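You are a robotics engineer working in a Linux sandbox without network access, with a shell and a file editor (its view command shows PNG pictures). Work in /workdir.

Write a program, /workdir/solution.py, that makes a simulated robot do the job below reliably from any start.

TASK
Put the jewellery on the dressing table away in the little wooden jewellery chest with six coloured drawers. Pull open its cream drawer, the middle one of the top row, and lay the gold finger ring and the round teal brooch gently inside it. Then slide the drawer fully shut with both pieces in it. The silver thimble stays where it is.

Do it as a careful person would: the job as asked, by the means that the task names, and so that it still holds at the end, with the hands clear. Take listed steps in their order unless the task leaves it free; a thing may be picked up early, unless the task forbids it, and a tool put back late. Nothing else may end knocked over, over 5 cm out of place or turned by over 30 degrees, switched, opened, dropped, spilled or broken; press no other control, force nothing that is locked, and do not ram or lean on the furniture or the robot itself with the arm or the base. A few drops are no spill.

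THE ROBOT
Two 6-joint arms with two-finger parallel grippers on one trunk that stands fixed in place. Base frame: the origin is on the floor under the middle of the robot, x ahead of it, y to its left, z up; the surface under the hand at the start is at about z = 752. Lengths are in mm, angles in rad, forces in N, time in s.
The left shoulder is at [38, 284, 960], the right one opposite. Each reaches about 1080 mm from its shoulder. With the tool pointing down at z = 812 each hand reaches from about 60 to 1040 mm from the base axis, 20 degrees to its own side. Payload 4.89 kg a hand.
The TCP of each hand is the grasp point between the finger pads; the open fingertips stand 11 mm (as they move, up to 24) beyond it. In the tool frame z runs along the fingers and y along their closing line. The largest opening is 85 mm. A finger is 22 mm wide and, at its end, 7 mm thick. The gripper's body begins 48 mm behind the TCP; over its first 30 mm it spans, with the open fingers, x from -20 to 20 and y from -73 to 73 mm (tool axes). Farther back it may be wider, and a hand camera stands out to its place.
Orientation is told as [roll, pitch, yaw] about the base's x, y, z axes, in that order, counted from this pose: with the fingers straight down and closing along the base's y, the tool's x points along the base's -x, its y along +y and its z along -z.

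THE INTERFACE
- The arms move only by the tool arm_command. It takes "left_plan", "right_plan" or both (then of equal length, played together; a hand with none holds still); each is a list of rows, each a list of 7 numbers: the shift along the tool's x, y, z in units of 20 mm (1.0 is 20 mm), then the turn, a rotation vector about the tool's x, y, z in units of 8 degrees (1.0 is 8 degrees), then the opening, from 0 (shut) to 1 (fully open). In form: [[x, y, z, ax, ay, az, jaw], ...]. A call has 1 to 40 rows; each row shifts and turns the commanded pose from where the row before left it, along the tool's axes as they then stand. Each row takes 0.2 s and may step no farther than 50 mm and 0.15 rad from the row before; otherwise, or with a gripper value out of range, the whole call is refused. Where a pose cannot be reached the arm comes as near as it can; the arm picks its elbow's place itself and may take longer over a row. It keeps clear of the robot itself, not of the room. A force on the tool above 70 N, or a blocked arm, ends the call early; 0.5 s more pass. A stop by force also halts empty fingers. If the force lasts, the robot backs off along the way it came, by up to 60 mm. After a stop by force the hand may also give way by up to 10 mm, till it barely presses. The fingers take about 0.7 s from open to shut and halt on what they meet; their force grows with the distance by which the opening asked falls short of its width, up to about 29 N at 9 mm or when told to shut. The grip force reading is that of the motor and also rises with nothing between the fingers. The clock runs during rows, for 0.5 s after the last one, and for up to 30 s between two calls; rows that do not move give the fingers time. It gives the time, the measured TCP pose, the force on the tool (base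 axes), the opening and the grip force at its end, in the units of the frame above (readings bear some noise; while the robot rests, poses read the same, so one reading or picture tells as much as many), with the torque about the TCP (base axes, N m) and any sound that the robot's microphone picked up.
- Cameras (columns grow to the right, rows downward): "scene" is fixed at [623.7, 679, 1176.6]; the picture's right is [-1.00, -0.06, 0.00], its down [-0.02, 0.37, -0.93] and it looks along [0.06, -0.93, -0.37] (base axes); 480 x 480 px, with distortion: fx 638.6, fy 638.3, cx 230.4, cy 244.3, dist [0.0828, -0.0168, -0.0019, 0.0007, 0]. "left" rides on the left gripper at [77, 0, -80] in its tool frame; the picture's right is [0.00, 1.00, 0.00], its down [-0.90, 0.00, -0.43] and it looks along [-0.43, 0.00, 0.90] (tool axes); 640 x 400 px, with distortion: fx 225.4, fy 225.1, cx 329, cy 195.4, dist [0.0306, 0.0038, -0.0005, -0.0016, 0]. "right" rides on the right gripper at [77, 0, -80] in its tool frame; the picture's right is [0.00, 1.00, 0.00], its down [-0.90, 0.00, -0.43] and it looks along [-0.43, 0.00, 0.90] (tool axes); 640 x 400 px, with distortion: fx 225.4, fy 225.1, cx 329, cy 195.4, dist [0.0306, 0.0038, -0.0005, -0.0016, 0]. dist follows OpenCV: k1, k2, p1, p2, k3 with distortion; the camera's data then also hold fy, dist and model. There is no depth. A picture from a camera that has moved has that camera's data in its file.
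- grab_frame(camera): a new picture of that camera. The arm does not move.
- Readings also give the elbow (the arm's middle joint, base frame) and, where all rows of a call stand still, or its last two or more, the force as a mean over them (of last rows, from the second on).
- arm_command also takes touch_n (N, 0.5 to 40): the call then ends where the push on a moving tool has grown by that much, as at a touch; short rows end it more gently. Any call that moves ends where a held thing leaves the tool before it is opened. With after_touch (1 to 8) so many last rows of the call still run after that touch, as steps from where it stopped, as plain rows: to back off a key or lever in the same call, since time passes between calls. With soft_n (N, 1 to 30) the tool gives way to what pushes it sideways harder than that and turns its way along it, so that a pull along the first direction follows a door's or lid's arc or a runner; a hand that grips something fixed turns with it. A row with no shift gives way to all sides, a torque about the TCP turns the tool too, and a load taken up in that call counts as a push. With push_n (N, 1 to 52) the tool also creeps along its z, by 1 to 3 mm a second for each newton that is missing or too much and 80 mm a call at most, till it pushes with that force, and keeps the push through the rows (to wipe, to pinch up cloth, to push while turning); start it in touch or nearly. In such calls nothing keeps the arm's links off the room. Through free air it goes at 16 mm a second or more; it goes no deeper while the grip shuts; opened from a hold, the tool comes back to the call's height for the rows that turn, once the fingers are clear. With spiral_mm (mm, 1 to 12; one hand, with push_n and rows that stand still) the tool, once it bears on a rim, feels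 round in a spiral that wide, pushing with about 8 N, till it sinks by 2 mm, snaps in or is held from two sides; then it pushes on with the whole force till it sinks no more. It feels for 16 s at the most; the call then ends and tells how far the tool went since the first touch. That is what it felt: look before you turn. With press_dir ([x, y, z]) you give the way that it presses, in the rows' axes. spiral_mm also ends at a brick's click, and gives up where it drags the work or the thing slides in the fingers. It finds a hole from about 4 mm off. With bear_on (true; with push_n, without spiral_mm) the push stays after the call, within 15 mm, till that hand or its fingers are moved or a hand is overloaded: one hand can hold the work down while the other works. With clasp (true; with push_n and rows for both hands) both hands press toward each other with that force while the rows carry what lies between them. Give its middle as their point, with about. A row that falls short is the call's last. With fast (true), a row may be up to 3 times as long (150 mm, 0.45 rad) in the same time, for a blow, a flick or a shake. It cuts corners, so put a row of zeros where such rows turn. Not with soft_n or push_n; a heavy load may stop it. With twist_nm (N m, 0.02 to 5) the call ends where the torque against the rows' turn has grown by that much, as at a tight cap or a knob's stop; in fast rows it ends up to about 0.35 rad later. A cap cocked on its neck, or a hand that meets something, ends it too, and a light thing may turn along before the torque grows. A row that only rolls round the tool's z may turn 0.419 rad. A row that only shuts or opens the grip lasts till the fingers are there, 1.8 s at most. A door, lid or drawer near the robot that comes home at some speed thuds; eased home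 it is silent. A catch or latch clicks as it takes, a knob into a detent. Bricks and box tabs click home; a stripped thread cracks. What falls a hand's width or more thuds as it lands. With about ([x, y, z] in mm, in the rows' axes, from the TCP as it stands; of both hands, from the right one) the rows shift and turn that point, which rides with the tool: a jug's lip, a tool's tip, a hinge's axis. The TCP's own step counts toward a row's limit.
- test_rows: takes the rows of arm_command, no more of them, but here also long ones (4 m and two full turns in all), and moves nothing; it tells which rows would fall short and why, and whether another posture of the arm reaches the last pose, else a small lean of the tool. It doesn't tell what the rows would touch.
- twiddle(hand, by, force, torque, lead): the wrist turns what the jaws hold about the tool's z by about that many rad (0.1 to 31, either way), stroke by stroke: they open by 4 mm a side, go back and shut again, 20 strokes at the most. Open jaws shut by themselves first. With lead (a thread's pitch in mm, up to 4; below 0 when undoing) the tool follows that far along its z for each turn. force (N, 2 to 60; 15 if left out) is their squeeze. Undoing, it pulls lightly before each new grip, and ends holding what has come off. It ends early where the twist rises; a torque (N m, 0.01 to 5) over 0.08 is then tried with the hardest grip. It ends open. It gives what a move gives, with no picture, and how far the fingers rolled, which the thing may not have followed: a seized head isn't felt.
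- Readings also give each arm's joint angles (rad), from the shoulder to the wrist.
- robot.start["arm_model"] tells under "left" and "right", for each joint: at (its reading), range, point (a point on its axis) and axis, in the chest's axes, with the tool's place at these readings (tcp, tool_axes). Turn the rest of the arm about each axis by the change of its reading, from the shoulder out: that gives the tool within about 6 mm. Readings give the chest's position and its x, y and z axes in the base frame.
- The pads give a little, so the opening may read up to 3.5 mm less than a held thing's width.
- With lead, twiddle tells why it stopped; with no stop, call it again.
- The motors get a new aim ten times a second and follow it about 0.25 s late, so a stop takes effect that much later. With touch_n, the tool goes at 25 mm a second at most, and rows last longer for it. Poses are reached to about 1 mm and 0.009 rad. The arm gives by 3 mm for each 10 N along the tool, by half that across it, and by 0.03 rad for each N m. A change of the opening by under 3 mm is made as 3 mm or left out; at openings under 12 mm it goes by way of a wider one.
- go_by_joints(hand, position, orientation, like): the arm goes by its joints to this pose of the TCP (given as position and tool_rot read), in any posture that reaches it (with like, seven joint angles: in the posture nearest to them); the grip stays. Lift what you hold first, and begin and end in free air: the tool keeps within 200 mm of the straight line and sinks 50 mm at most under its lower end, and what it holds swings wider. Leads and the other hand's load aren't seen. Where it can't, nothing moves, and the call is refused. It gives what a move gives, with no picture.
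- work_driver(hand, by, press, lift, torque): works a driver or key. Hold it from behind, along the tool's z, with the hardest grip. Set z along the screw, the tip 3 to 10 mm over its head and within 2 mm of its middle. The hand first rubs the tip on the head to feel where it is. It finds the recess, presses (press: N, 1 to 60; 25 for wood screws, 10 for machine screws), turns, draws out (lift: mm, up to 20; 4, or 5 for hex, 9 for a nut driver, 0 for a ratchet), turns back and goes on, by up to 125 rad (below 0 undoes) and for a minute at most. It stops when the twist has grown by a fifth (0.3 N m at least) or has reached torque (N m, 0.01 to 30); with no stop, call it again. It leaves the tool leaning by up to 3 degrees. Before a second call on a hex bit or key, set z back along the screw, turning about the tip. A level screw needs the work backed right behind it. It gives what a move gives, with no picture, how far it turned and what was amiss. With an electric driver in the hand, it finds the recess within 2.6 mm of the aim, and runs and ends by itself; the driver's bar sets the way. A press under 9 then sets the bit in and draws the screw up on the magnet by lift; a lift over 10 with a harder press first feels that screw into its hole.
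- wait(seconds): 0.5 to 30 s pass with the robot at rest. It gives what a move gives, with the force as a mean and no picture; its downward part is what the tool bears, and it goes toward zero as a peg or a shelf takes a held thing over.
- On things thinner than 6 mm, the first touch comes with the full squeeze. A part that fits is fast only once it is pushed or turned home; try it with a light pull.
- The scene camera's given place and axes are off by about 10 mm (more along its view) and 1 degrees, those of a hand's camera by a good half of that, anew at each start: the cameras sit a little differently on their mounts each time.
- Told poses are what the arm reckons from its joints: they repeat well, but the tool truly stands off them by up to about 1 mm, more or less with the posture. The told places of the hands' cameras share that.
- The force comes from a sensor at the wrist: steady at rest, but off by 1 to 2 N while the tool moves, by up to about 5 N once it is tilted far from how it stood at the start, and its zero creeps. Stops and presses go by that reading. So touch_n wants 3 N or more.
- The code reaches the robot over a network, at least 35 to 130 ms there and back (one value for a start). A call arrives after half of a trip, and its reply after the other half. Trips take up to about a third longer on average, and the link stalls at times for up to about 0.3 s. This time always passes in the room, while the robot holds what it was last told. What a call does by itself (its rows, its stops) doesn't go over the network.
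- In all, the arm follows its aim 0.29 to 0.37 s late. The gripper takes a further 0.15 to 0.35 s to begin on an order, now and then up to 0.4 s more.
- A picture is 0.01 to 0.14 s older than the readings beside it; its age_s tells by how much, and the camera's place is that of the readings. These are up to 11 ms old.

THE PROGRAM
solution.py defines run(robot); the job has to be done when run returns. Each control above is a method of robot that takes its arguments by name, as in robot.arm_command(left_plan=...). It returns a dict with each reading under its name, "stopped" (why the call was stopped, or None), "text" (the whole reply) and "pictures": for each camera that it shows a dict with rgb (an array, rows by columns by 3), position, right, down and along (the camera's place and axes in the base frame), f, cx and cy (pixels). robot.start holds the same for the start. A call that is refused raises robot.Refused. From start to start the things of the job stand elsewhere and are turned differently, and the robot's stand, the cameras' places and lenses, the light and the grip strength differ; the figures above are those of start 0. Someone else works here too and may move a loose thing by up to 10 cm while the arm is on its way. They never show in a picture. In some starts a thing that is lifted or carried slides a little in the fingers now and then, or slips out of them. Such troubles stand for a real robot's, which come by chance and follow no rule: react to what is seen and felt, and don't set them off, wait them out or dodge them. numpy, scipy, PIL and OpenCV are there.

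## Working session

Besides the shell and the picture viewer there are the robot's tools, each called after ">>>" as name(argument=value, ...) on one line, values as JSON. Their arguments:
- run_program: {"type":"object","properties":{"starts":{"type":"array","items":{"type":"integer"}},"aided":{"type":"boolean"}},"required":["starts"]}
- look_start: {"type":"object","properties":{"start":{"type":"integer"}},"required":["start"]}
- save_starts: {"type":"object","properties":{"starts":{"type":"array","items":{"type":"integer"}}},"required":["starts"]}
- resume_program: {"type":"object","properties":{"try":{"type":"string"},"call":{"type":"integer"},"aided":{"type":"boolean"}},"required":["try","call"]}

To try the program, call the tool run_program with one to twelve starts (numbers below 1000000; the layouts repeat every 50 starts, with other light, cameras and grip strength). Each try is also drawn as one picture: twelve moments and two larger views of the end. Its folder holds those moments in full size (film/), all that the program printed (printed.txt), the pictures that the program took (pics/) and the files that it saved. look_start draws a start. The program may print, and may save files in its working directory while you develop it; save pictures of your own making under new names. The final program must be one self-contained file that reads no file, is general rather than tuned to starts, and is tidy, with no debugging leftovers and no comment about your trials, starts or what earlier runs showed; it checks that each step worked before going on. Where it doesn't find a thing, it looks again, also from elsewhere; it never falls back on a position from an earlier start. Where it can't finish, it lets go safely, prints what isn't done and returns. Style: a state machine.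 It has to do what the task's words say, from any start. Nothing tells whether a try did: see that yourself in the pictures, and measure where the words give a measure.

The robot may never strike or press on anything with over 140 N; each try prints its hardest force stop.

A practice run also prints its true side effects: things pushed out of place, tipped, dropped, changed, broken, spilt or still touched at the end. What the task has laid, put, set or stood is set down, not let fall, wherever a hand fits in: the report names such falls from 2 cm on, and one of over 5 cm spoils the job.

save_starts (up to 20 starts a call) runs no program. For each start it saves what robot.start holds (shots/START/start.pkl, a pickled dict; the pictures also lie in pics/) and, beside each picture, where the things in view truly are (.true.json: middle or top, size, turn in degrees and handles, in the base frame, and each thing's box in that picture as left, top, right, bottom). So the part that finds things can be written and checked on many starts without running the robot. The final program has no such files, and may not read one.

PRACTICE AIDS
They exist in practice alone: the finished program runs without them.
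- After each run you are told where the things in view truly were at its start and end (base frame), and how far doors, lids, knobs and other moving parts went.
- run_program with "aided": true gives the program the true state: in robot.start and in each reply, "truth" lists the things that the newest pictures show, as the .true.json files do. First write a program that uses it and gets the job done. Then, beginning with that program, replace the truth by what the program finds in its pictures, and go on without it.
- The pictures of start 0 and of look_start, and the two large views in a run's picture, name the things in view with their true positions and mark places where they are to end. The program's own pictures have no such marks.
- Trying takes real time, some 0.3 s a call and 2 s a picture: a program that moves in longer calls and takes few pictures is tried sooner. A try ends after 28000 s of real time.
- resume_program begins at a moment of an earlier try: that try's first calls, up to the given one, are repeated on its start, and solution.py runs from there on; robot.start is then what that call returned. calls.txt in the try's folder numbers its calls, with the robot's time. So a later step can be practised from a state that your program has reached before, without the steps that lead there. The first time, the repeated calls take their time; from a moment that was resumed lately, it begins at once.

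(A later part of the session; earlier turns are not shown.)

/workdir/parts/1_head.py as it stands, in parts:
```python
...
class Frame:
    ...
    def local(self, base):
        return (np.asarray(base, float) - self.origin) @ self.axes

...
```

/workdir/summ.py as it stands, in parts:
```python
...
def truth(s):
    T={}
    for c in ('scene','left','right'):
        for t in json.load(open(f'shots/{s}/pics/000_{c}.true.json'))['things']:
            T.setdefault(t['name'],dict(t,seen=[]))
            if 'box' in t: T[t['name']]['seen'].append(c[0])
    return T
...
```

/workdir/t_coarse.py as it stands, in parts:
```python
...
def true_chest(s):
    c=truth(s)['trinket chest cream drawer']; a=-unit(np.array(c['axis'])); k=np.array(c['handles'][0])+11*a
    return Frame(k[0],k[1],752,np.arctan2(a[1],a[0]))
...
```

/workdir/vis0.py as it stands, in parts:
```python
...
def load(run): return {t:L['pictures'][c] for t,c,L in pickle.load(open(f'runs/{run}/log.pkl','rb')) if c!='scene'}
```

```bash
cd /workdir
python3 - <<'E'
import pickle,numpy as np
s=pickle.load(open('shots/0/start.pkl','rb'))
for k,v in s['arm_model']['right'].items(): print(k,np.round(v,2).tolist())
print(s['left_joint angles'] if 'left_joint angles' in s else s.keys())
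import json,glob
print(glob.glob('shots/2/*'))
t=json.load(open(glob.glob('shots/2/pics/*scene.true.json')[0]))
for x in (t if isinstance(t,list) else t['things']):
    if 'dressing' in x['name'] or 'brooch' in x['name'] or 'stool' in x['name']: print(x)
E
```

```text
at [0.2, 0.1, 0.0, 1.86, 1.96, 1.57, 0.2]
range [[-2.97, 2.97], [-1.66, 1.95], [0.0, 0.0], [0.03, 2.86], [-1.15, 4.76], [-2.97, 2.97], [-3.05, 3.05]]
point [[60.0, -420.0, 0.0], [32.2, -284.8, 0.0], [32.2, -284.8, 0.0], [100.6, -404.5, 422.8], [456.2, -331.4, 275.0], [430.6, -207.0, 275.0], [528.5, -186.9, 175.0]]
axis [[0.0, 0.0, 1.0], [-0.2, 0.98, 0.0], [0.0, 0.0, 0.0], [-0.2, 0.98, 0.0], [0.2, -0.98, 0.0], [-0.98, -0.2, 0.0], [-0.0, -0.0, -1.0]]Traceback (most recent call last):
  File "<stdin>", line 3, in <module>
    return _wrapfunc(a, 'round', decimals=decimals, out=out)
    return _wrapit(obj, method, *args, **kwds)
    result = getattr(arr, method)(*args, **kwds)
numpy._core._exceptions._UFuncOutputCastingError: Cannot cast ufunc 'multiply' output from dtype('float64') to dtype('bool') with casting rule 'same_kind'
```

View /workdir/runs/007_start0/film.png

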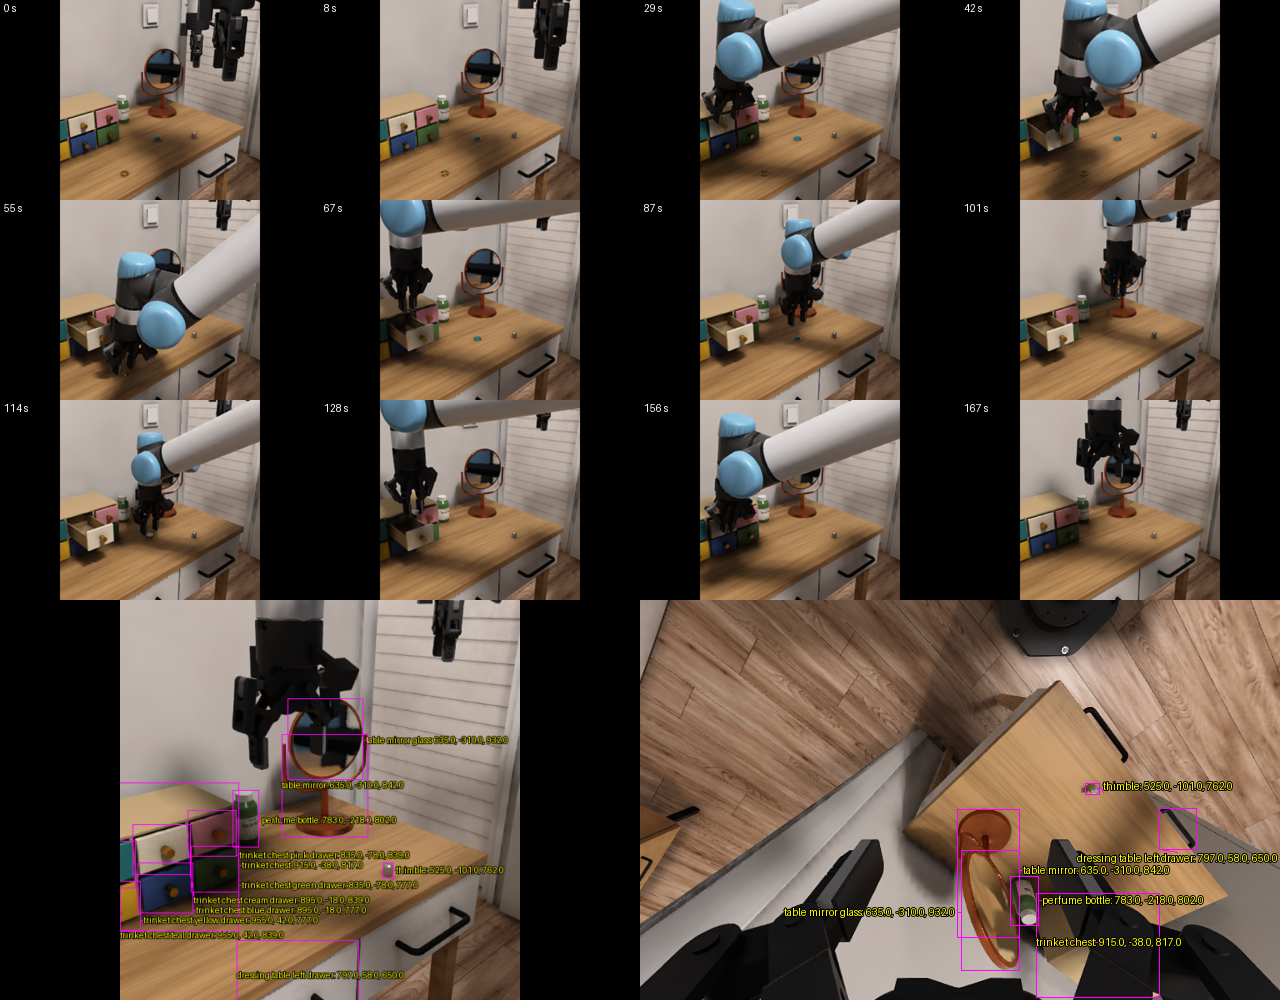

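```bash
cd /workdir; cat summ.py | head -20; sed -n 1,14p t_coarse.py; python3 - <<'E'
import pickle,numpy as np
from summ import truth
s=pickle.load(open('shots/0/start.pkl','rb'))
print([k for k in s.keys()])
t=truth(2)
for k,x in t.items():
    if 'dressing' in k or 'brooch' in k or 'stool' in k: print(k,{a:b for a,b in x.items() if a!='box'})
E
```

```text
import pickle, json, glob, numpy as np, sys
from PIL import Image
def truth(s):
    T={}
    for c in ('scene','left','right'):
        for t in json.load(open(f'shots/{s}/pics/000_{c}.true.json'))['things']:
            T.setdefault(t['name'],dict(t,seen=[]))
            if 'box' in t: T[t['name']]['seen'].append(c[0])
    return T
if __name__=='__main__':
  for s in range(30):
    d=pickle.load(open(f'shots/{s}/start.pkl','rb')); T=truth(s)
    print('==',s,'L',d['left_position'],d['left_tool_rot'],'R',d['right_position'],d['right_tool_rot'],'chest',d['chest position'],'scene',d['pictures']['scene']['position'])
    for n,t in T.items():
        if 'chest' in n and 'cream' not in n: continue
        if 'switch' in n or 'dressing table' in n or 'glass' in n: continue
        print('   ',n,t.get('centre',t.get('top')),t.get('size',''),t.get('yaw',''),t.get('handles',''),t.get('axis',''),t.get('shut_open',''),t.get('foot_top_z',''),''.join(t['seen']))
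import time,pickle
for f in ('1_head','2_chest','3_pieces'): exec(open(f'parts/{f}.py').read())
from summ import truth
np.set_printoptions(suppress=True,precision=1,linewidth=150)
def true_chest(s):
    c=truth(s)['trinket chest cream drawer']; a=-unit(np.array(c['axis'])); k=np.array(c['handles'][0])+11*a
    return Frame(k[0],k[1],752,np.arctan2(a[1],a[0]))
if __name__=='__main__':
  for s in range(30):
    d=pickle.load(open(f'shots/{s}/start.pkl','rb'))['pictures']; T=true_chest(s); o=f'{s:2d}'
    for c in ('scene','left','right'):
        v=View(d[c])
        if c!='scene': v.mount=rough_mount([v])
        f,sc=spot_chest(v)
['stopped', 'text', 'clock', 'left_position', 'left_tool_rot', 'left_ft_force', 'left_ft_torque', 'left_grip_width', 'left_gripper_force', 'left_joint angles', 'left_elbow', 'right_position', 'right_tool_rot', 'right_ft_force', 'right_ft_torque', 'right_grip_width', 'right_gripper_force', 'right_joint angles', 'right_elbow', 'chest position', 'chest axes', 'pictures', 'arm_model']
brooch {'name': 'brooch', 'centre': [646.0, -14.0, 757.0], 'size': [28.0, 28.0, 10.0], 'yaw': -161.0, 'tilt': 0, 'foot_top_z': [752.0, 762.0], 'seen': ['s', 'r']}
dressing table right drawer {'name': 'dressing table right drawer', 'centre': [673.0, -225.0, 650.0], 'handles': [[490.0, -225.0, 675.0]], 'moves': 'slides', 'axis': [-1.0, 0.0, 0.0], 'now': 0.0, 'shut_open': [0.0, 289.0], 'seen': ['s', 'l', 'r']}
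```

```bash
cd /workdir; python3 - <<'E'
from t_coarse import *
for s in range(30):
    t=truth(s); T=true_chest(s); d=pickle.load(open(f'shots/{s}/start.pkl','rb'))
    h=[T.local(x['handles'][0]).round() for k,x in t.items() if 'dressing' in k and 'handles' in x]
    print(s,T.values[:2].round(),np.degrees(T.yaw).round(),h, 'chestz',d['chest position'], 'th',T.local(t['thimble']['centre']).round() if 'thimble' in t else None)
E
```

```text
0 [859.  17.] -45.0 [array([-255., -344.,  -77.])] chestz [0.0, 0.1, 960.0] th [-152. -320.   10.]
1 [818.  11.] -45.0 [array([-280., -361.,  -77.]), array([-280.,  -31.,  -77.])] chestz [0.1, -0.0, 960.1] th [-152. -320.   10.]
2 [757. 120.] -0.0 [array([-267., -345.,  -77.])] chestz [-0.0, -0.0, 959.9] th [-152. -320.   10.]
3 [731. 170.] -0.0 [array([-241., -345.,  -77.])] chestz [0.0, -0.1, 960.0] th [-152. -320.   10.]
4 [833. 170.] -0.0 [array([-243., -345.,  -77.])] chestz [-0.1, -0.1, 960.0] th [-152. -320.   10.]
5 [889.  12.] -45.0 [array([-280., -362.,  -77.])] chestz [0.2, 0.0, 960.0] th [-152. -320.   10.]
6 [897.  90.] -45.0 [array([-280., -373.,  -77.]), array([-280.,  -43.,  -77.])] chestz [-0.0, -0.0, 960.2] th [-152. -320.   10.]
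7 [782.  25.] -45.0 [array([-245., -346.,  -77.]), array([-244.,  -16.,  -77.])] chestz [0.1, -0.1, 960.0] th [-152. -320.   10.]
8 [720. 194.] -0.0 [array([-280., -369.,  -77.]), array([-280.,  -39.,  -77.])] chestz [0.0, 0.0, 960.0] th [-152. -320.   10.]
9 [965.  17.] -45.0 [array([-280., -369.,  -77.])] chestz [0.0, -0.1, 959.9] th [-152. -320.   10.]
10 [733. 170.] -0.0 [] chestz [0.1, 0.1, 960.0] th [-152. -320.   10.]
11 [948.   0.] -45.0 [array([-280., -345.,  -77.])] chestz [-0.1, -0.2, 960.2] th [-152. -320.   10.]
12 [ 572. -473.] -45.0 [array([-249., -345.,  -77.]), array([-249.,  -16.,  -77.])] chestz [0.1, -0.0, 960.0] th [-152. -320.   10.]
13 [692. 170.] -0.0 [array([-252., -345.,  -77.]), array([-252.,  -15.,  -77.])] chestz [0.1, -0.2, 959.9] th [-152. -320.   10.]
14 [890. -57.] -45.0 [array([-279., -364.,  -77.])] chestz [-0.0, 0.1, 960.0] th [-152. -320.   10.]
15 [870. 191.] -0.0 [array([-280., -366.,  -77.])] chestz [-0.1, 0.0, 960.0] th [-152. -320.   10.]
16 [720. 190.] -0.0 [array([-280., -365.,  -77.])] chestz [-0.0, -0.0, 959.8] th [-152. -320.   10.]
17 [860.  17.] -45.0 [array([-256., -345.,  -77.]), array([-256.,  -16.,  -77.])] chestz [-0.1, -0.0, 959.9] th [-152. -320.   10.]
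18 [962.  14.] -45.0 [array([-280., -365.,  -77.])] chestz [0.1, -0.1, 960.0] th [-152. -320.   10.]
19 [770. 149.] -0.0 [array([-280., -374.,  -77.])] chestz [-0.1, -0.0, 959.8] th [-152. -320.   10.]
20 [854.  22.] -45.0 [array([-248., -344.,  -77.]), array([-248.,  -15.,  -77.])] chestz [-0.1, -0.0, 960.2] th [-152. -320.   10.]
21 [886. 170.] -0.0 [] chestz [0.1, -0.1, 959.9] th [-152. -320.   10.]
22 [857.  20.] -45.0 [array([-251., -345.,  -77.])] chestz [0.0, -0.1, 960.1] th [-152. -320.   10.]
23 [784. 120.] -0.0 [array([-244., -345.,  -77.])] chestz [-0.0, 0.1, 959.9] th [-152. -320.   10.]
24 [884. 120.] -0.0 [] chestz [0.1, 0.0, 959.7] th [-152. -320.   10.]
25 [950.  70.] -0.0 [] chestz [-0.0, 0.0, 960.0] th [-152. -320.   10.]
26 [892.  15.] -45.0 [array([-280., -366.,  -77.])] chestz [0.0, -0.2, 959.9] th [-152. -320.   10.]
27 [929.  19.] -45.0 [array([-253., -345.,  -77.])] chestz [-0.0, 0.1, 960.0] th [-152. -320.   10.]
28 [837. 170.] -0.0 [array([-247., -345.,  -77.])] chestz [0.0, 0.0, 960.0] th [-152. -320.   10.]
29 [843. 170.] -0.0 [] chestz [0.2, 0.1, 960.1] th [-152. -320.   10.]
```

>>> run_program(starts=[1,6,7,9,12,15])

```text
start 1: the program ran to its end; ended at 160 s after 89 calls; force stops 0; side effects: none; picture: runs/008_start1/film.png
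truly, at the start (base frame, mm): trinket chest cream drawer middle [853.0, -24.0, 839.0], slid to 0.0 (shut 0.0, open 100.0); finger ring middle [702.0, 37.0, 754.0], turned 71.0 degrees; trinket chest cream drawer floor top [858.0, -30.0, 824.0], turned -135.0 degrees; brooch middle [460.0, -35.0, 757.0], turned 170.0 degrees; table mirror glass middle [564.0, -310.0, 932.0], turned to 0.0 degrees (shut 0.0, open 60.0); bedroom light switch middle [612.0, -429.0, 1120.0], turned to 10.0 degrees (shut 0.0, open 10.0); perfume bottle middle [713.0, -218.0, 802.0], turned -135.0 degrees; table mirror middle [564.0, -310.0, 842.0], turned -150.0 degrees; trinket chest pink drawer middle [793.0, -84.0, 839.0], slid to 0.0 (shut 0.0, open 100.0); thimble middle [484.0, -107.0, 762.0], turned -135.0 degrees; trinket chest green drawer middle [793.0, -84.0, 777.0], slid to 0.0 (shut 0.0, open 100.0); trinket chest middle [873.0, -44.0, 817.0], turned -135.0 degrees; trinket chest teal drawer middle [912.0, 36.0, 839.0], slid to 0.0 (shut 0.0, open 100.0); dressing table right drawer middle [493.0, -175.0, 650.0], slid to 0.0 (shut 0.0, open 289.0); dressing table left drawer middle [727.0, 58.0, 650.0], slid to 0.0 (shut 0.0, open 289.0); trinket chest blue drawer middle [853.0, -24.0, 777.0], slid to 0.0 (shut 0.0, open 100.0)
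truly, at the end (base frame, mm): trinket chest cream drawer middle [853.0, -24.0, 839.0], slid to 0.0 (shut 0.0, open 100.0); bedroom light switch middle [612.0, -429.0, 1120.0], turned to 10.0 degrees (shut 0.0, open 10.0); table mirror glass middle [564.0, -310.0, 932.0], turned to 0.0 degrees (shut 0.0, open 60.0); trinket chest pink drawer middle [793.0, -84.0, 839.0], slid to 0.0 (shut 0.0, open 100.0); trinket chest green drawer middle [793.0, -84.0, 777.0], slid to 0.0 (shut 0.0, open 100.0); trinket chest teal drawer middle [913.0, 36.0, 839.0], slid to 0.0 (shut 0.0, open 100.0); trinket chest blue drawer middle [853.0, -24.0, 777.0], slid to 0.0 (shut 0.0, open 100.0); trinket chest middle [873.0, -44.0, 817.0], turned -135.0 degrees; thimble middle [484.0, -107.0, 762.0], turned -135.0 degrees; table mirror middle [564.0, -310.0, 842.0], turned -150.0 degrees; perfume bottle middle [713.0, -218.0, 802.0], turned -135.0 degrees; trinket chest yellow drawer middle [913.0, 36.0, 777.0], slid to 0.0 (shut 0.0, open 100.0); dressing table left drawer middle [727.0, 58.0, 650.0], slid to 0.0 (shut 0.0, open 289.0)
truly, parts that move: trinket chest cream drawer slides from 0 (shut) to 100 (open) mm: 0 at the start, 0 to 98.2 on the way, 0 at the end; table mirror glass turns from 0 (shut) to 60 (open) degrees: 0 at the start, 0 to 0 on the way, 0 at the end; bedroom light switch turns from 0 (shut) to 10 (open) degrees: 10 at the start, 10 to 10 on the way, 10 at the end; trinket chest pink drawer slides from 0 (shut) to 100 (open) mm: 0 at the start, 0 to 0 on the way, 0 at the end; trinket chest green drawer slides from 0 (shut) to 100 (open) mm: 0 at the start, 0 to 0 on the way, 0 at the end; trinket chest teal drawer slides from 0 (shut) to 100 (open) mm: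 0 at the start, 0 to 0 on the way, 0 at the end; dressing table right drawer slides from 0 (shut) to 289 (open) mm: 0 at the start, 0 to 0 on the way, 0 at the end; dressing table left drawer slides from 0 (shut) to 289 (open) mm: 0 at the start, 0 to 0 on the way, 0 at the end
Done: the ring and the brooch are in the cream drawer, and it is shut.

start 6: the program ran to its end; ended at 230 s after 142 calls; force stops 0; side effects: brooch was dropped, not set down; picture: runs/008_start6/film.png
truly, at the start (base frame, mm): trinket chest cream drawer middle [932.0, 55.0, 839.0], slid to 0.0 (shut 0.0, open 100.0); finger ring middle [641.0, 1.0, 754.0], turned 125.0 degrees; brooch middle [589.0, -105.0, 757.0], turned -134.0 degrees; table mirror glass middle [629.0, -242.0, 932.0], turned to 0.0 degrees (shut 0.0, open 60.0); bedroom light switch middle [683.0, -358.0, 1120.0], turned to 10.0 degrees (shut 0.0, open 10.0); table mirror middle [629.0, -242.0, 842.0], turned -180.0 degrees; perfume bottle middle [783.0, -147.0, 802.0], turned -135.0 degrees; thimble middle [563.0, -28.0, 762.0], turned -135.0 degrees; dressing table right drawer middle [564.0, -104.0, 650.0], slid to 0.0 (shut 0.0, open 289.0); trinket chest pink drawer middle [872.0, -4.0, 839.0], slid to 0.0 (shut 0.0, open 100.0); dressing table left drawer middle [797.0, 129.0, 650.0], slid to 0.0 (shut 0.0, open 289.0); trinket chest teal drawer middle [992.0, 115.0, 839.0], slid to 0.0 (shut 0.0, open 100.0); trinket chest green drawer middle [872.0, -4.0, 777.0], slid to 0.0 (shut 0.0, open 100.0); trinket chest blue drawer middle [932.0, 55.0, 777.0], slid to 0.0 (shut 0.0, open 100.0); trinket chest yellow drawer middle [992.0, 115.0, 777.0], slid to 0.0 (shut 0.0, open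 100.0); trinket chest middle [952.0, 35.0, 817.0], turned -135.0 degrees
truly, at the end (base frame, mm): trinket chest cream drawer middle [932.0, 55.0, 839.0], slid to 0.0 (shut 0.0, open 100.0); table mirror glass middle [629.0, -242.0, 932.0], turned to 0.0 degrees (shut 0.0, open 60.0); bedroom light switch middle [683.0, -358.0, 1120.0], turned to 10.0 degrees (shut 0.0, open 10.0); trinket chest pink drawer middle [872.0, -5.0, 839.0], slid to 0.0 (shut 0.0, open 100.0); trinket chest green drawer middle [872.0, -5.0, 777.0], slid to 0.0 (shut 0.0, open 100.0); trinket chest teal drawer middle [992.0, 115.0, 839.0], slid to 0.0 (shut 0.0, open 100.0); trinket chest blue drawer middle [932.0, 55.0, 777.0], slid to 0.0 (shut 0.0, open 100.0); trinket chest middle [952.0, 35.0, 817.0], turned -135.0 degrees; thimble middle [563.0, -28.0, 762.0], turned -135.0 degrees; table mirror middle [629.0, -242.0, 842.0], turned -180.0 degrees; trinket chest yellow drawer middle [992.0, 115.0, 777.0], slid to 0.0 (shut 0.0, open 100.0); perfume bottle middle [783.0, -147.0, 802.0], turned -135.0 degrees; dressing table left drawer middle [797.0, 129.0, 650.0], slid to 0.0 (shut 0.0, open 289.0)
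truly, parts that move: trinket chest cream drawer slides from 0 (shut) to 100 (open) mm: 0 at the start, 0 to 97.4 on the way, 0 at the end; table mirror glass turns from 0 (shut) to 60 (open) degrees: 0 at the start, 0 to 0 on the way, 0 at the end; bedroom light switch turns from 0 (shut) to 10 (open) degrees: 10 at the start, 10 to 10 on the way, 10 at the end; dressing table right drawer slides from 0 (shut) to 289 (open) mm: 0 at the start, 0 to 0 on the way, 0 at the end; trinket chest pink drawer slides from 0 (shut) to 100 (open) mm: 0 at the start, 0 to 0 on the way, 0 at the end; dressing table left drawer slides from 0 (shut) to 289 (open) mm: 0 at the start, 0 to 0 on the way, 0 at the end; trinket chest teal drawer slides from 0 (shut) to 100 (open) mm: 0 at the start, 0 to 0 on the way, 0 at the end; trinket chest green drawer slides from 0 (shut) to 100 (open) mm: 0 at the start, 0 to 0 on the way, 0 at the end
The brooch slipped out of the fingers; looking for it.
The brooch slipped out of the fingers; looking for it.
The brooch slipped out of the fingers; looking for it.
The brooch slipped out of the fingers; looking for it.
Done: the ring and the brooch are in the cream drawer, and it is shut.

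start 7: the program ran to its end; ended at 255 s after 161 calls; force stops 0; side effects: brooch tipped; picture: runs/008_start7/film.png
truly, at the start (base frame, mm): trinket chest cream drawer middle [816.0, -10.0, 839.0], slid to 0.0 (shut 0.0, open 100.0); finger ring middle [719.0, 39.0, 754.0], turned 67.0 degrees; brooch middle [576.0, -102.0, 757.0], turned -165.0 degrees; table mirror glass middle [564.0, -310.0, 932.0], turned to 0.0 degrees (shut 0.0, open 60.0); table mirror middle [564.0, -310.0, 842.0], turned -150.0 degrees; perfume bottle middle [713.0, -218.0, 802.0], turned -135.0 degrees; bedroom light switch middle [612.0, -429.0, 1120.0], turned to 10.0 degrees (shut 0.0, open 10.0); thimble middle [448.0, -94.0, 762.0], turned -135.0 degrees; trinket chest pink drawer middle [757.0, -70.0, 839.0], slid to 0.0 (shut 0.0, open 100.0); trinket chest green drawer middle [757.0, -70.0, 777.0], slid to 0.0 (shut 0.0, open 100.0); trinket chest teal drawer middle [876.0, 50.0, 839.0], slid to 0.0 (shut 0.0, open 100.0); dressing table right drawer middle [493.0, -175.0, 650.0], slid to 0.0 (shut 0.0, open 289.0); trinket chest yellow drawer middle [876.0, 50.0, 777.0], slid to 0.0 (shut 0.0, open 100.0); trinket chest blue drawer middle [816.0, -10.0, 777.0], slid to 0.0 (shut 0.0, open 100.0); trinket chest middle [837.0, -30.0, 817.0], turned -135.0 degrees; dressing table left drawer middle [727.0, 58.0, 650.0], slid to 0.0 (shut 0.0, open 289.0)
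truly, at the end (base frame, mm): trinket chest cream drawer middle [817.0, -10.0, 839.0], slid to 0.0 (shut 0.0, open 100.0); table mirror glass middle [564.0, -310.0, 932.0], turned to 0.0 degrees (shut 0.0, open 60.0); bedroom light switch middle [612.0, -429.0, 1120.0], turned to 10.0 degrees (shut 0.0, open 10.0); trinket chest pink drawer middle [757.0, -70.0, 839.0], slid to 0.0 (shut 0.0, open 100.0); trinket chest green drawer middle [757.0, -70.0, 777.0], slid to 0.0 (shut 0.0, open 100.0); trinket chest teal drawer middle [877.0, 49.0, 839.0], slid to 0.0 (shut 0.0, open 100.0); trinket chest blue drawer middle [817.0, -10.0, 777.0], slid to 0.0 (shut 0.0, open 100.0); trinket chest middle [837.0, -30.0, 817.0], turned -135.0 degrees; thimble middle [448.0, -94.0, 762.0], turned -135.0 degrees; trinket chest yellow drawer middle [877.0, 49.0, 777.0], slid to 0.0 (shut 0.0, open 100.0); table mirror middle [564.0, -310.0, 842.0], turned -150.0 degrees; dressing table left drawer middle [727.0, 58.0, 650.0], slid to 0.0 (shut 0.0, open 289.0); perfume bottle middle [713.0, -218.0, 802.0], turned -135.0 degrees
truly, parts that move: trinket chest cream drawer slides from 0 (shut) to 100 (open) mm: 0 at the start, 0 to 98.1 on the way, 0 at the end; table mirror glass turns from 0 (shut) to 60 (open) degrees: 0 at the start, 0 to 0 on the way, 0 at the end; bedroom light switch turns from 0 (shut) to 10 (open) degrees: 10 at the start, 10 to 10 on the way, 10 at the end; trinket chest pink drawer slides from 0 (shut) to 100 (open) mm: 0 at the start, 0 to 0 on the way, 0 at the end; trinket chest green drawer slides from 0 (shut) to 100 (open) mm: 0 at the start, 0 to 0 on the way, 0 at the end; trinket chest teal drawer slides from 0 (shut) to 100 (open) mm: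 0 at the start, 0 to 0 on the way, 0 at the end; dressing table right drawer slides from 0 (shut) to 289 (open) mm: 0 at the start, 0 to 0 on the way, 0 at the end; trinket chest yellow drawer slides from 0 (shut) to 100 (open) mm: 0 at the start, 0 to 0 on the way, 0 at the end
The brooch slipped out of the fingers; looking for it.
The brooch slipped out of the fingers; looking for it.
Done: the ring and the brooch are in the cream drawer, and it is shut.

start 9: the program ran to its end; ended at 147 s after 96 calls; force stops 0; side effects: none; picture: runs/008_start9/film.png
truly, at the start (base frame, mm): trinket chest cream drawer middle [1000.0, -18.0, 839.0], slid to 0.0 (shut 0.0, open 100.0); finger ring middle [752.0, 70.0, 754.0], turned 147.0 degrees; brooch middle [725.0, -39.0, 757.0], turned -77.0 degrees; table mirror glass middle [706.0, -310.0, 932.0], turned to 0.0 degrees (shut 0.0, open 60.0); bedroom light switch middle [754.0, -428.0, 1120.0], turned to 10.0 degrees (shut 0.0, open 10.0); table mirror middle [705.0, -310.0, 842.0], turned -150.0 degrees; thimble middle [631.0, -102.0, 762.0], turned -135.0 degrees; perfume bottle middle [854.0, -218.0, 802.0], turned -135.0 degrees; dressing table right drawer middle [635.0, -175.0, 650.0], slid to 0.0 (shut 0.0, open 289.0)
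truly, at the end (base frame, mm): trinket chest cream drawer middle [1001.0, -18.0, 839.0], slid to 0.0 (shut 0.0, open 100.0); table mirror glass middle [706.0, -310.0, 932.0], turned to 0.0 degrees (shut 0.0, open 60.0); trinket chest pink drawer middle [941.0, -78.0, 839.0], slid to 0.0 (shut 0.0, open 100.0); bedroom light switch middle [754.0, -428.0, 1120.0], turned to 10.0 degrees (shut 0.0, open 10.0); trinket chest green drawer middle [941.0, -78.0, 777.0], slid to 0.0 (shut 0.0, open 100.0); trinket chest teal drawer middle [1061.0, 41.0, 839.0], slid to 0.0 (shut 0.0, open 100.0); trinket chest blue drawer middle [1001.0, -18.0, 777.0], slid to 0.0 (shut 0.0, open 100.0); trinket chest middle [1021.0, -38.0, 817.0], turned -135.0 degrees; thimble middle [631.0, -102.0, 762.0], turned -135.0 degrees; trinket chest yellow drawer middle [1061.0, 41.0, 777.0], slid to 0.0 (shut 0.0, open 100.0); perfume bottle middle [854.0, -218.0, 802.0], turned -135.0 degrees; dressing table left drawer middle [868.0, 58.0, 650.0], slid to 0.0 (shut 0.0, open 289.0); table mirror middle [705.0, -310.0, 842.0], turned -150.0 degrees
truly, parts that move: trinket chest cream drawer slides from 0 (shut) to 100 (open) mm: 0 at the start, 0 to 97.5 on the way, 0 at the end; table mirror glass turns from 0 (shut) to 60 (open) degrees: 0 at the start, 0 to 0 on the way, 0 at the end; bedroom light switch turns from 0 (shut) to 10 (open) degrees: 10 at the start, 10 to 10 on the way, 10 at the end; dressing table right drawer slides from 0 (shut) to 289 (open) mm: 0 at the start, 0 to 0 on the way, 0 at the end; trinket chest pink drawer slides from 0 (shut) to 100 (open) mm: 0 at the start, 0 to 0 on the way, 0 at the end; trinket chest green drawer slides from 0 (shut) to 100 (open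) mm: 0 at the start, 0 to 0 on the way, 0 at the end; trinket chest teal drawer slides from 0 (shut) to 100 (open) mm: 0 at the start, 0 to 0 on the way, 0 at the end; trinket chest blue drawer slides from 0 (shut) to 100 (open) mm: 0 at the start, 0 to 0 on the way, 0 at the end
The brooch slipped out of the fingers; looking for it.
Done: the ring and the brooch are in the cream drawer, and it is shut.

start 12: the program ran to its end; ended at 87 s after 63 calls; force stops 0; side effects: none; picture: runs/008_start12/film.png
truly, at the start (base frame, mm): trinket chest cream drawer middle [607.0, -508.0, 839.0], slid to 0.0 (shut 0.0, open 100.0); finger ring middle [343.0, -631.0, 754.0], turned -1.0 degrees; trinket chest cream drawer floor top [613.0, -514.0, 824.0], turned -135.0 degrees; brooch middle [426.0, -534.0, 757.0], turned -2.0 degrees; thimble middle [238.0, -592.0, 762.0], turned -135.0 degrees; trinket chest pink drawer middle [547.0, -568.0, 839.0], slid to 0.0 (shut 0.0, open 100.0); table mirror glass middle [352.0, -805.0, 932.0], turned to 0.0 degrees (shut 0.0, open 60.0); trinket chest green drawer middle [547.0, -568.0, 777.0], slid to 0.0 (shut 0.0, open 100.0); perfume bottle middle [501.0, -713.0, 802.0], turned -135.0 degrees; right wardrobe door middle [663.0, 130.0, 1140.0], turned to 0.0 degrees (shut 0.0, open 108.0); trinket chest blue drawer middle [607.0, -508.0, 777.0], slid to 0.0 (shut 0.0, open 100.0); trinket chest middle [627.0, -528.0, 817.0], turned -135.0 degrees; table mirror middle [352.0, -805.0, 842.0], turned -150.0 degrees; trinket chest teal drawer middle [667.0, -448.0, 839.0], slid to 0.0 (shut 0.0, open 100.0); dressing table right drawer middle [281.0, -670.0, 650.0], slid to 0.0 (shut 0.0, open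 289.0); dressing table left drawer middle [515.0, -437.0, 650.0], slid to 0.0 (shut 0.0, open 289.0)
truly, at the end (base frame, mm): trinket chest cream drawer middle [538.0, -439.0, 839.0], slid to 97.4 (shut 0.0, open 100.0); finger ring middle [343.0, -631.0, 754.0], turned -1.0 degrees; trinket chest cream drawer floor top [544.0, -445.0, 824.0], turned -135.0 degrees; brooch middle [426.0, -534.0, 757.0], turned -2.0 degrees; trinket chest pink drawer middle [547.0, -568.0, 839.0], slid to 0.0 (shut 0.0, open 100.0); right wardrobe door middle [663.0, 130.0, 1140.0], turned to 0.0 degrees (shut 0.0, open 108.0); trinket chest green drawer middle [547.0, -568.0, 777.0], slid to 0.0 (shut 0.0, open 100.0); trinket chest teal drawer middle [667.0, -448.0, 839.0], slid to 0.0 (shut 0.0, open 100.0); trinket chest blue drawer middle [607.0, -508.0, 777.0], slid to 0.0 (shut 0.0, open 100.0); trinket chest middle [627.0, -528.0, 817.0], turned -135.0 degrees; thimble middle [238.0, -592.0, 762.0], turned -135.0 degrees; trinket chest yellow drawer middle [667.0, -448.0, 777.0], slid to 0.0 (shut 0.0, open 100.0); perfume bottle middle [501.0, -713.0, 802.0], turned -135.0 degrees; dressing table left drawer middle [515.0, -437.0, 650.0], slid to 0.0 (shut 0.0, open 289.0); table mirror glass middle [352.0, -805.0, 932.0], turned to 0.0 degrees (shut 0.0, open 60.0)
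truly, parts that move: trinket chest cream drawer slides from 0 (shut) to 100 (open) mm: 0 at the start, 0 to 97.4 on the way, 97.4 at the end; trinket chest pink drawer slides from 0 (shut) to 100 (open) mm: 0 at the start, 0 to 0 on the way, 0 at the end; table mirror glass turns from 0 (shut) to 60 (open) degrees: 0 at the start, 0 to 0 on the way, 0 at the end; trinket chest green drawer slides from 0 (shut) to 100 (open) mm: 0 at the start, 0 to 0 on the way, 0 at the end; right wardrobe door turns from 0 (shut) to 108 (open) degrees: 0 at the start, 0 to 0 on the way, 0 at the end; trinket chest blue drawer slides from 0 (shut) to 100 (open) mm: 0 at the start, 0 to 0 on the way, 0 at the end; trinket chest teal drawer slides from 0 (shut) to 100 (open) mm: 0 at the start, 0 to 0 on the way, 0 at the end; dressing table right drawer slides from 0 (shut) to 289 (open) mm: 0 at the start, 0 to 0 on the way, 0 at the end
Not finished, as the step 'pick' keeps failing: the ring is not in the drawer; the brooch is not in the drawer; the drawer is not shut.

start 15: the program ran to its end; ended at 169 s after 98 calls; force stops 0; side effects: none; picture: runs/008_start15/film.png
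truly, at the start (base frame, mm): trinket chest cream drawer middle [920.0, 191.0, 839.0], slid to 0.0 (shut 0.0, open 100.0); finger ring middle [660.0, -164.0, 754.0], turned 90.0 degrees; brooch middle [753.0, 39.0, 757.0], turned 108.0 degrees; thimble middle [718.0, -129.0, 762.0], turned -90.0 degrees; table mirror glass middle [918.0, -220.0, 932.0], turned to 0.0 degrees (shut 0.0, open 60.0); right wardrobe door middle [477.0, 660.0, 1140.0], turned to 0.0 degrees (shut 0.0, open 108.0); dressing table right drawer middle [773.0, -175.0, 650.0], slid to 0.0 (shut 0.0, open 289.0); table mirror middle [918.0, -221.0, 842.0], turned -105.0 degrees
truly, at the end (base frame, mm): trinket chest cream drawer middle [920.0, 192.0, 839.0], slid to 0.0 (shut 0.0, open 100.0); finger ring middle [948.0, 193.0, 826.0], turned 108.0 degrees; trinket chest pink drawer middle [920.0, 107.0, 839.0], slid to 0.0 (shut 0.0, open 100.0); trinket chest green drawer middle [920.0, 107.0, 777.0], slid to 0.0 (shut 0.0, open 100.0); trinket chest teal drawer middle [921.0, 277.0, 839.0], slid to 0.0 (shut 0.0, open 100.0); trinket chest blue drawer middle [920.0, 192.0, 777.0], slid to 0.0 (shut 0.0, open 100.0); trinket chest middle [949.0, 192.0, 817.0], turned -90.0 degrees; thimble middle [718.0, -129.0, 762.0], turned -90.0 degrees; right wardrobe door middle [477.0, 660.0, 1140.0], turned to 0.0 degrees (shut 0.0, open 108.0); trinket chest yellow drawer middle [921.0, 277.0, 777.0], slid to 0.0 (shut 0.0, open 100.0); perfume bottle middle [958.0, -50.0, 802.0], turned -90.0 degrees; dressing table left drawer middle [773.0, 155.0, 650.0], slid to 0.0 (shut 0.0, open 289.0); table mirror glass middle [918.0, -220.0, 932.0], turned to 0.0 degrees (shut 0.0, open 60.0)
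truly, parts that move: trinket chest cream drawer slides from 0 (shut) to 100 (open) mm: 0 at the start, 0 to 98.4 on the way, 0 at the end; table mirror glass turns from 0 (shut) to 60 (open) degrees: 0 at the start, 0 to 0 on the way, 0 at the end; right wardrobe door turns from 0 (shut) to 108 (open) degrees: 0 at the start, 0 to 0 on the way, 0 at the end; dressing table right drawer slides from 0 (shut) to 289 (open) mm: 0 at the start, 0 to 0 on the way, 0 at the end; trinket chest pink drawer slides from 0 (shut) to 100 (open) mm: 0 at the start, 0 to 0 on the way, 0 at the end; trinket chest green drawer slides from 0 (shut) to 100 (open) mm: 0 at the start, 0 to 0 on the way, 0 at the end; trinket chest teal drawer slides from 0 (shut) to 100 (open) mm: 0 at the start, 0 to 0 on the way, 0 at the end; trinket chest blue drawer slides from 0 (shut) to 100 (open) mm: 0 at the start, 0 to 0 on the way, 0 at the end
The brooch slipped out of the fingers; looking for it.
Done: the ring and the brooch are in the cream drawer, and it is shut.
```

```bash
cd /workdir; cat > holds.py <<'E'
import sys,re,glob
for r in sys.argv[1:]:
    L=open(r+'/dbg.txt').read().split('\n'); st=''; 
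    print('==',r)
    for i,l in enumerate(L):
        if l.startswith('STATE'): st=l
        if 'touch' in l.split('w ')[-1] and 'pick' in st:
            seq=[x for x in L[i:i+18] if x.startswith('   mv')]
            f=lambda x:(x.split()[2],re.findall(r'\[([^\]]*)\]',x)[0].split(', ')[2],x.split(' w ')[1].split()[0])
            out=[]
            for x in seq:
                out.append('/'.join(f(x)))
                if 'left the tool' in x: out.append('LOST'); break
                if len(out)>3 and x.endswith('touch'): out.append('ok'); break
            back=[x for x in L[i-8:i] if 'find' in x][-1].split()[1]
            print(back,'tilt',re.findall(r'\[([^\]]*)\]',seq[0])[0].split(', ')[4],' '.join(out))
E
python3 holds.py runs/007* runs/008*; grep -v "small\|spot" runs/008_start12/dbg.txt | sed -n 30,60p | cut -c1-260
```

```text
== runs/007_start0
ring tilt 11.9 57.3/25.4/35.6 58.2/26.4/35.6 59.7/26.7/20.0 61.6/70.2/20.0 64.3/174.6/20.0 66.8/179.4/20.0 69.0/159.5/20.0 69.8/160.6/20.0 73.3/106.6/20.0 76.4/99.6/20.0 ok
brooch tilt 0.2 93.1/22.7/44.4 94.0/24.4/44.4 96.1/24.6/28.1 98.0/69.2/28.1 100.8/174.6/28.1 103.2/175.3/0.0 LOST
back tilt -0.2 117.6/22.7/43.9 118.5/24.6/43.9 120.5/24.8/27.6 122.3/69.3/27.6 124.1/79.7/27.6 127.6/176.2/27.6 130.0/158.2/27.6 133.5/103.1/27.6 136.6/96.7/27.6 ok
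== runs/007_start2
ring tilt -0.1 56.6/22.8/36.4 57.5/23.8/36.4 59.0/24.0/22.7 60.9/68.9/19.9 65.8/175.4/19.9 67.9/158.3/19.9 71.4/103.7/19.9 74.4/96.5/19.9 ok
brooch tilt -0.2 91.2/21.9/44.5 92.1/24.0/44.5 94.2/24.1/28.0 96.1/68.3/28.0 98.8/175.5/28.0 101.1/175.9/28.0 103.4/158.2/28.0 106.8/103.4/28.0 110.0/96.2/28.0 ok
== runs/007_start23
ring tilt -0.0 55.0/24.0/36.0 55.9/25.2/36.0 57.1/25.2/22.8 59.0/70.0/22.8 61.8/175.0/22.8 64.8/175.8/22.8 66.8/158.4/22.8 67.7/157.5/22.8 71.2/104.6/22.8 74.5/97.2/22.8 ok
brooch tilt -0.3 91.7/23.1/44.4 92.6/24.8/44.4 94.5/24.8/27.6 96.4/69.8/27.6 100.4/158.2/0.0 LOST
back tilt 5.7 115.5/23.9/44.1 116.4/26.2/44.1 118.5/26.3/27.6 120.4/70.1/27.6 123.1/175.3/27.6 126.4/178.3/27.6 128.6/159.9/27.6 132.1/107.0/27.6 135.6/98.6/27.6 ok
== runs/007_start3
ring tilt -0.0 55.4/23.9/35.5 56.2/24.9/35.5 57.5/25.1/22.1 59.4/69.8/22.1 62.1/175.1/22.1 66.6/175.4/22.1 68.7/157.5/22.1 72.1/105.0/22.1 75.8/97.1/22.1 ok
brooch tilt -0.1 92.5/23.1/44.9 93.4/24.7/44.9 94.8/24.8/27.6 96.7/69.7/27.6 99.5/174.9/27.6 102.6/175.5/27.6 105.0/157.6/27.6 108.4/103.0/27.6 111.6/96.8/27.6 ok
== runs/008_start1
ring tilt 23.9 65.4/26.4/35.8 66.4/27.1/35.8 68.0/27.2/19.8 70.0/68.0/19.8 73.2/174.9/19.8 76.8/178.7/19.8 79.2/160.7/19.8 82.8/107.6/19.8 86.5/99.9/19.8 ok
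brooch tilt 0.3 105.2/22.7/44.5 106.2/24.4/44.5 108.5/24.6/28.2 110.5/69.4/28.2 113.4/174.7/28.2 117.8/175.7/28.2 120.4/157.6/28.2 124.0/104.4/28.2 127.4/96.7/28.2 ok
== runs/008_start12
== runs/008_start15
ring tilt 0.2 57.7/23.0/35.9 58.6/24.1/35.9 60.0/24.2/22.9 62.0/69.1/22.9 63.8/79.8/22.9 69.0/170.2/22.9 71.1/153.8/22.9 74.7/106.8/22.4 78.0/98.6/22.4 ok
brooch tilt -0.0 96.5/22.1/44.5 97.4/24.3/44.5 99.4/24.4/28.1 101.1/66.8/0.0 LOST
brooch tilt -0.3 115.6/22.1/43.9 116.5/23.9/43.9 118.8/24.1/27.6 120.7/68.5/27.6 123.5/175.2/27.6 126.2/175.1/27.6 128.5/158.3/27.6 129.6/158.2/27.6 133.2/106.8/27.6 136.9/98.0/27.6 ok
== runs/008_start6
ring tilt -0.0 55.9/23.9/36.4 56.8/24.9/36.4 58.3/25.0/20.0 60.2/69.6/20.0 64.9/176.7/20.0 67.2/158.5/20.0 70.7/103.6/20.0 73.8/96.9/20.0 ok
brooch tilt 6.1 92.0/23.9/44.5 92.9/25.5/44.5 94.8/25.6/27.5 96.7/69.9/27.5 99.5/175.5/27.5 101.7/177.0/0.0 LOST
brooch tilt -0.1 116.6/22.8/43.9 117.5/24.7/43.9 119.0/24.7/28.1 120.8/69.6/28.1 123.6/174.5/28.1 126.2/176.1/0.0 LOST
brooch tilt 6.3 141.5/23.7/43.9 142.4/25.5/43.9 143.7/25.7/27.5 145.4/70.3/0.0 LOST
brooch tilt 6.2 161.6/23.5/44.5 162.4/25.6/44.5 163.7/29.6/23.6 165.4/69.0/0.0 LOST
brooch tilt 6.3 181.3/23.9/43.9 182.2/25.8/43.9 184.3/25.8/27.5 186.2/69.7/23.9 189.1/175.3/23.9 191.8/178.2/23.9 194.1/160.8/23.9 197.6/106.5/23.9 200.1/101.8/23.9 ok
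== runs/008_start7
ring tilt 18.0 33.1/25.9/35.6 34.1/26.9/35.6 35.4/27.1/20.2 37.3/69.8/20.2 39.6/68.3/20.2 42.3/34.9/20.2 45.8/27.4/20.2 ok
ring tilt 0.2 82.9/23.5/36.0 83.8/24.8/36.0 85.1/25.0/20.2 87.0/69.8/20.2 89.8/175.0/20.2 92.3/176.2/20.2 94.4/158.3/20.2 98.0/103.5/20.2 100.8/96.7/20.2 ok
brooch tilt 5.6 119.5/23.5/43.9 120.4/26.0/43.9 122.0/29.5/23.8 123.9/70.3/23.0 125.2/89.9/23.0 127.1/174.5/23.0 128.9/174.3/85.3 131.3/174.3/43.6 133.1/175.6/43.6 134.6/66.7/43.6
brooch tilt 18.3 139.7/25.2/43.6 140.6/27.2/43.6 142.1/34.4/0.0 144.1/34.6/43.9 146.0/69.6/43.9 147.2/69.4/43.9 148.1/67.3/43.9 149.7/42.7/43.9 150.6/42.9/43.9 152.1/30.5/43.9 154.1/25.0/43.9 ok
brooch tilt 17.8 154.1/25.0/43.9 155.0/27.2/43.9 156.5/31.0/22.7 158.5/31.3/44.3 160.4/69.0/44.3 161.6/68.9/44.3 163.5/67.3/44.3 165.1/43.5/44.3 166.6/29.8/44.3 168.5/25.1/44.3 ok
brooch tilt 17.9 168.5/25.1/44.3 169.4/26.9/44.3 170.9/30.6/23.0 172.7/30.6/43.9 174.6/69.2/43.9 175.7/69.3/43.9 178.1/65.7/43.9 179.6/42.2/43.9 181.1/30.4/43.9 183.5/25.1/43.9 ok
brooch tilt 23.9 183.5/25.1/43.9 184.4/26.7/43.9 186.4/26.9/27.7 188.3/67.6/27.7 189.8/68.6/0.0 LOST
back tilt 18.0 204.1/25.0/44.3 205.1/27.0/44.3 206.4/27.2/27.7 208.3/69.7/27.7 211.1/174.2/27.7 213.2/180.1/27.7 215.7/161.2/27.7 219.2/109.1/27.7 222.9/99.4/27.7 ok
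== runs/008_start9
ring tilt -0.1 57.8/24.0/36.3 58.6/24.6/36.3 59.9/25.3/19.9 61.7/70.1/19.9 64.5/175.0/19.9 67.2/175.3/19.9 69.3/159.1/19.9 70.2/158.4/19.9 73.6/105.1/19.9 76.5/99.3/19.9 ok
brooch tilt 0.3 93.8/23.0/44.5 94.6/25.2/44.5 95.9/24.8/28.1 97.7/69.7/28.1 100.4/174.4/28.1 103.7/176.7/28.1 106.0/158.2/28.1 109.7/106.5/0.0 LOST
   mv r 36.9 18 {'soft_n': 5} [-107.2, -0.4, 110.2, -0.3, 18.2] F [-1.8, -4.6, 0.9] w 14.0 
   mv r 39.5 9 {'soft_n': 5} [-118.6, -0.3, 110.0, -0.3, 18.1] F [-0.1, -2.4, 0.4] w 14.0 
   mv r 40.8 1  [-118.8, -0.1, 110.8, -0.3, 18.1] F [0.1, -2.2, 0.4] w 40.0 
   mv r 42.2 3  [-133.2, -0.4, 153.6, -0.4, 18.1] F [0.4, -2.0, 0.2] w 40.0 
   mv r 43.6 3  [-60.2, 0.8, 184.9, 0.3, 5.3] F [-0.6, -0.1, -0.2] w 40.0 
   mv r 45.1 1  [-59.8, 0.9, 184.8, 0.3, 5.3] F [-0.4, -0.3, 0.0] w 85.3 
  look 7
  fit [571.0, -474.6, 751.9] -44.9 68
  drawer [97.5, 0.54]
STATE pick ring call 28
   mv r 47.4 1  [-59.4, 2.0, 184.8, -0.1, 5.3] F [-0.1, -0.1, -0.3] w 35.9 
   mv r 49.7 10  [-68.9, -226.3, 86.1, -0.5, 21.2] F [0.1, -2.2, 1.2] w 35.9 
STATE pick ring call 30
   mv r 51.0 1  [-68.6, -226.3, 86.1, -0.5, 21.2] F [0.3, -2.2, 1.2] w 35.9 
   mv r 51.9 2  [-68.6, -226.3, 86.2, -0.5, 21.2] F [0.2, -2.2, 1.3] w 35.9 
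STATE pick ring call 32
   mv r 53.2 1  [-68.6, -226.3, 86.2, -0.5, 21.2] F [0.2, -1.9, 1.3] w 35.9 
   mv r 54.1 2  [-68.6, -226.3, 86.2, -0.5, 21.2] F [0.1, -2.2, 1.3] w 35.9 
STATE pick ring call 34
   mv r 55.4 1  [-68.6, -226.3, 86.2, -0.5, 21.2] F [0.2, -1.9, 1.5] w 35.9 
   mv r 56.3 2  [-68.6, -226.3, 86.2, -0.5, 21.2] F [0.4, -1.9, 1.4] w 35.9 
STATE pick ring call 36
   mv r 57.5 1  [-68.6, -226.3, 86.2, -0.5, 21.2] F [0.4, -2.0, 1.2] w 35.9 
   mv r 58.5 2  [-68.6, -226.3, 86.2, -0.5, 21.2] F [-0.1, -1.8, 1.5] w 35.9 
STATE pick ring call 38
   mv r 59.7 1  [-68.6, -226.3, 86.2, -0.5, 21.2] F [0.1, -2.3, 1.6] w 35.9 
   mv r 60.6 2  [-68.6, -226.3, 86.2, -0.5, 21.2] F [0.2, -2.1, 1.1] w 35.9 
STATE pick ring call 40
   mv r 61.9 1  [-68.6, -226.3, 86.2, -0.5, 21.2] F [0.2, -2.1, 1.4] w 35.9 
   mv r 62.9 2  [-68.6, -226.3, 86.2, -0.5, 21.2] F [0.3, -2.1, 1.4] w 35.9 
STATE pick ring call 42
```

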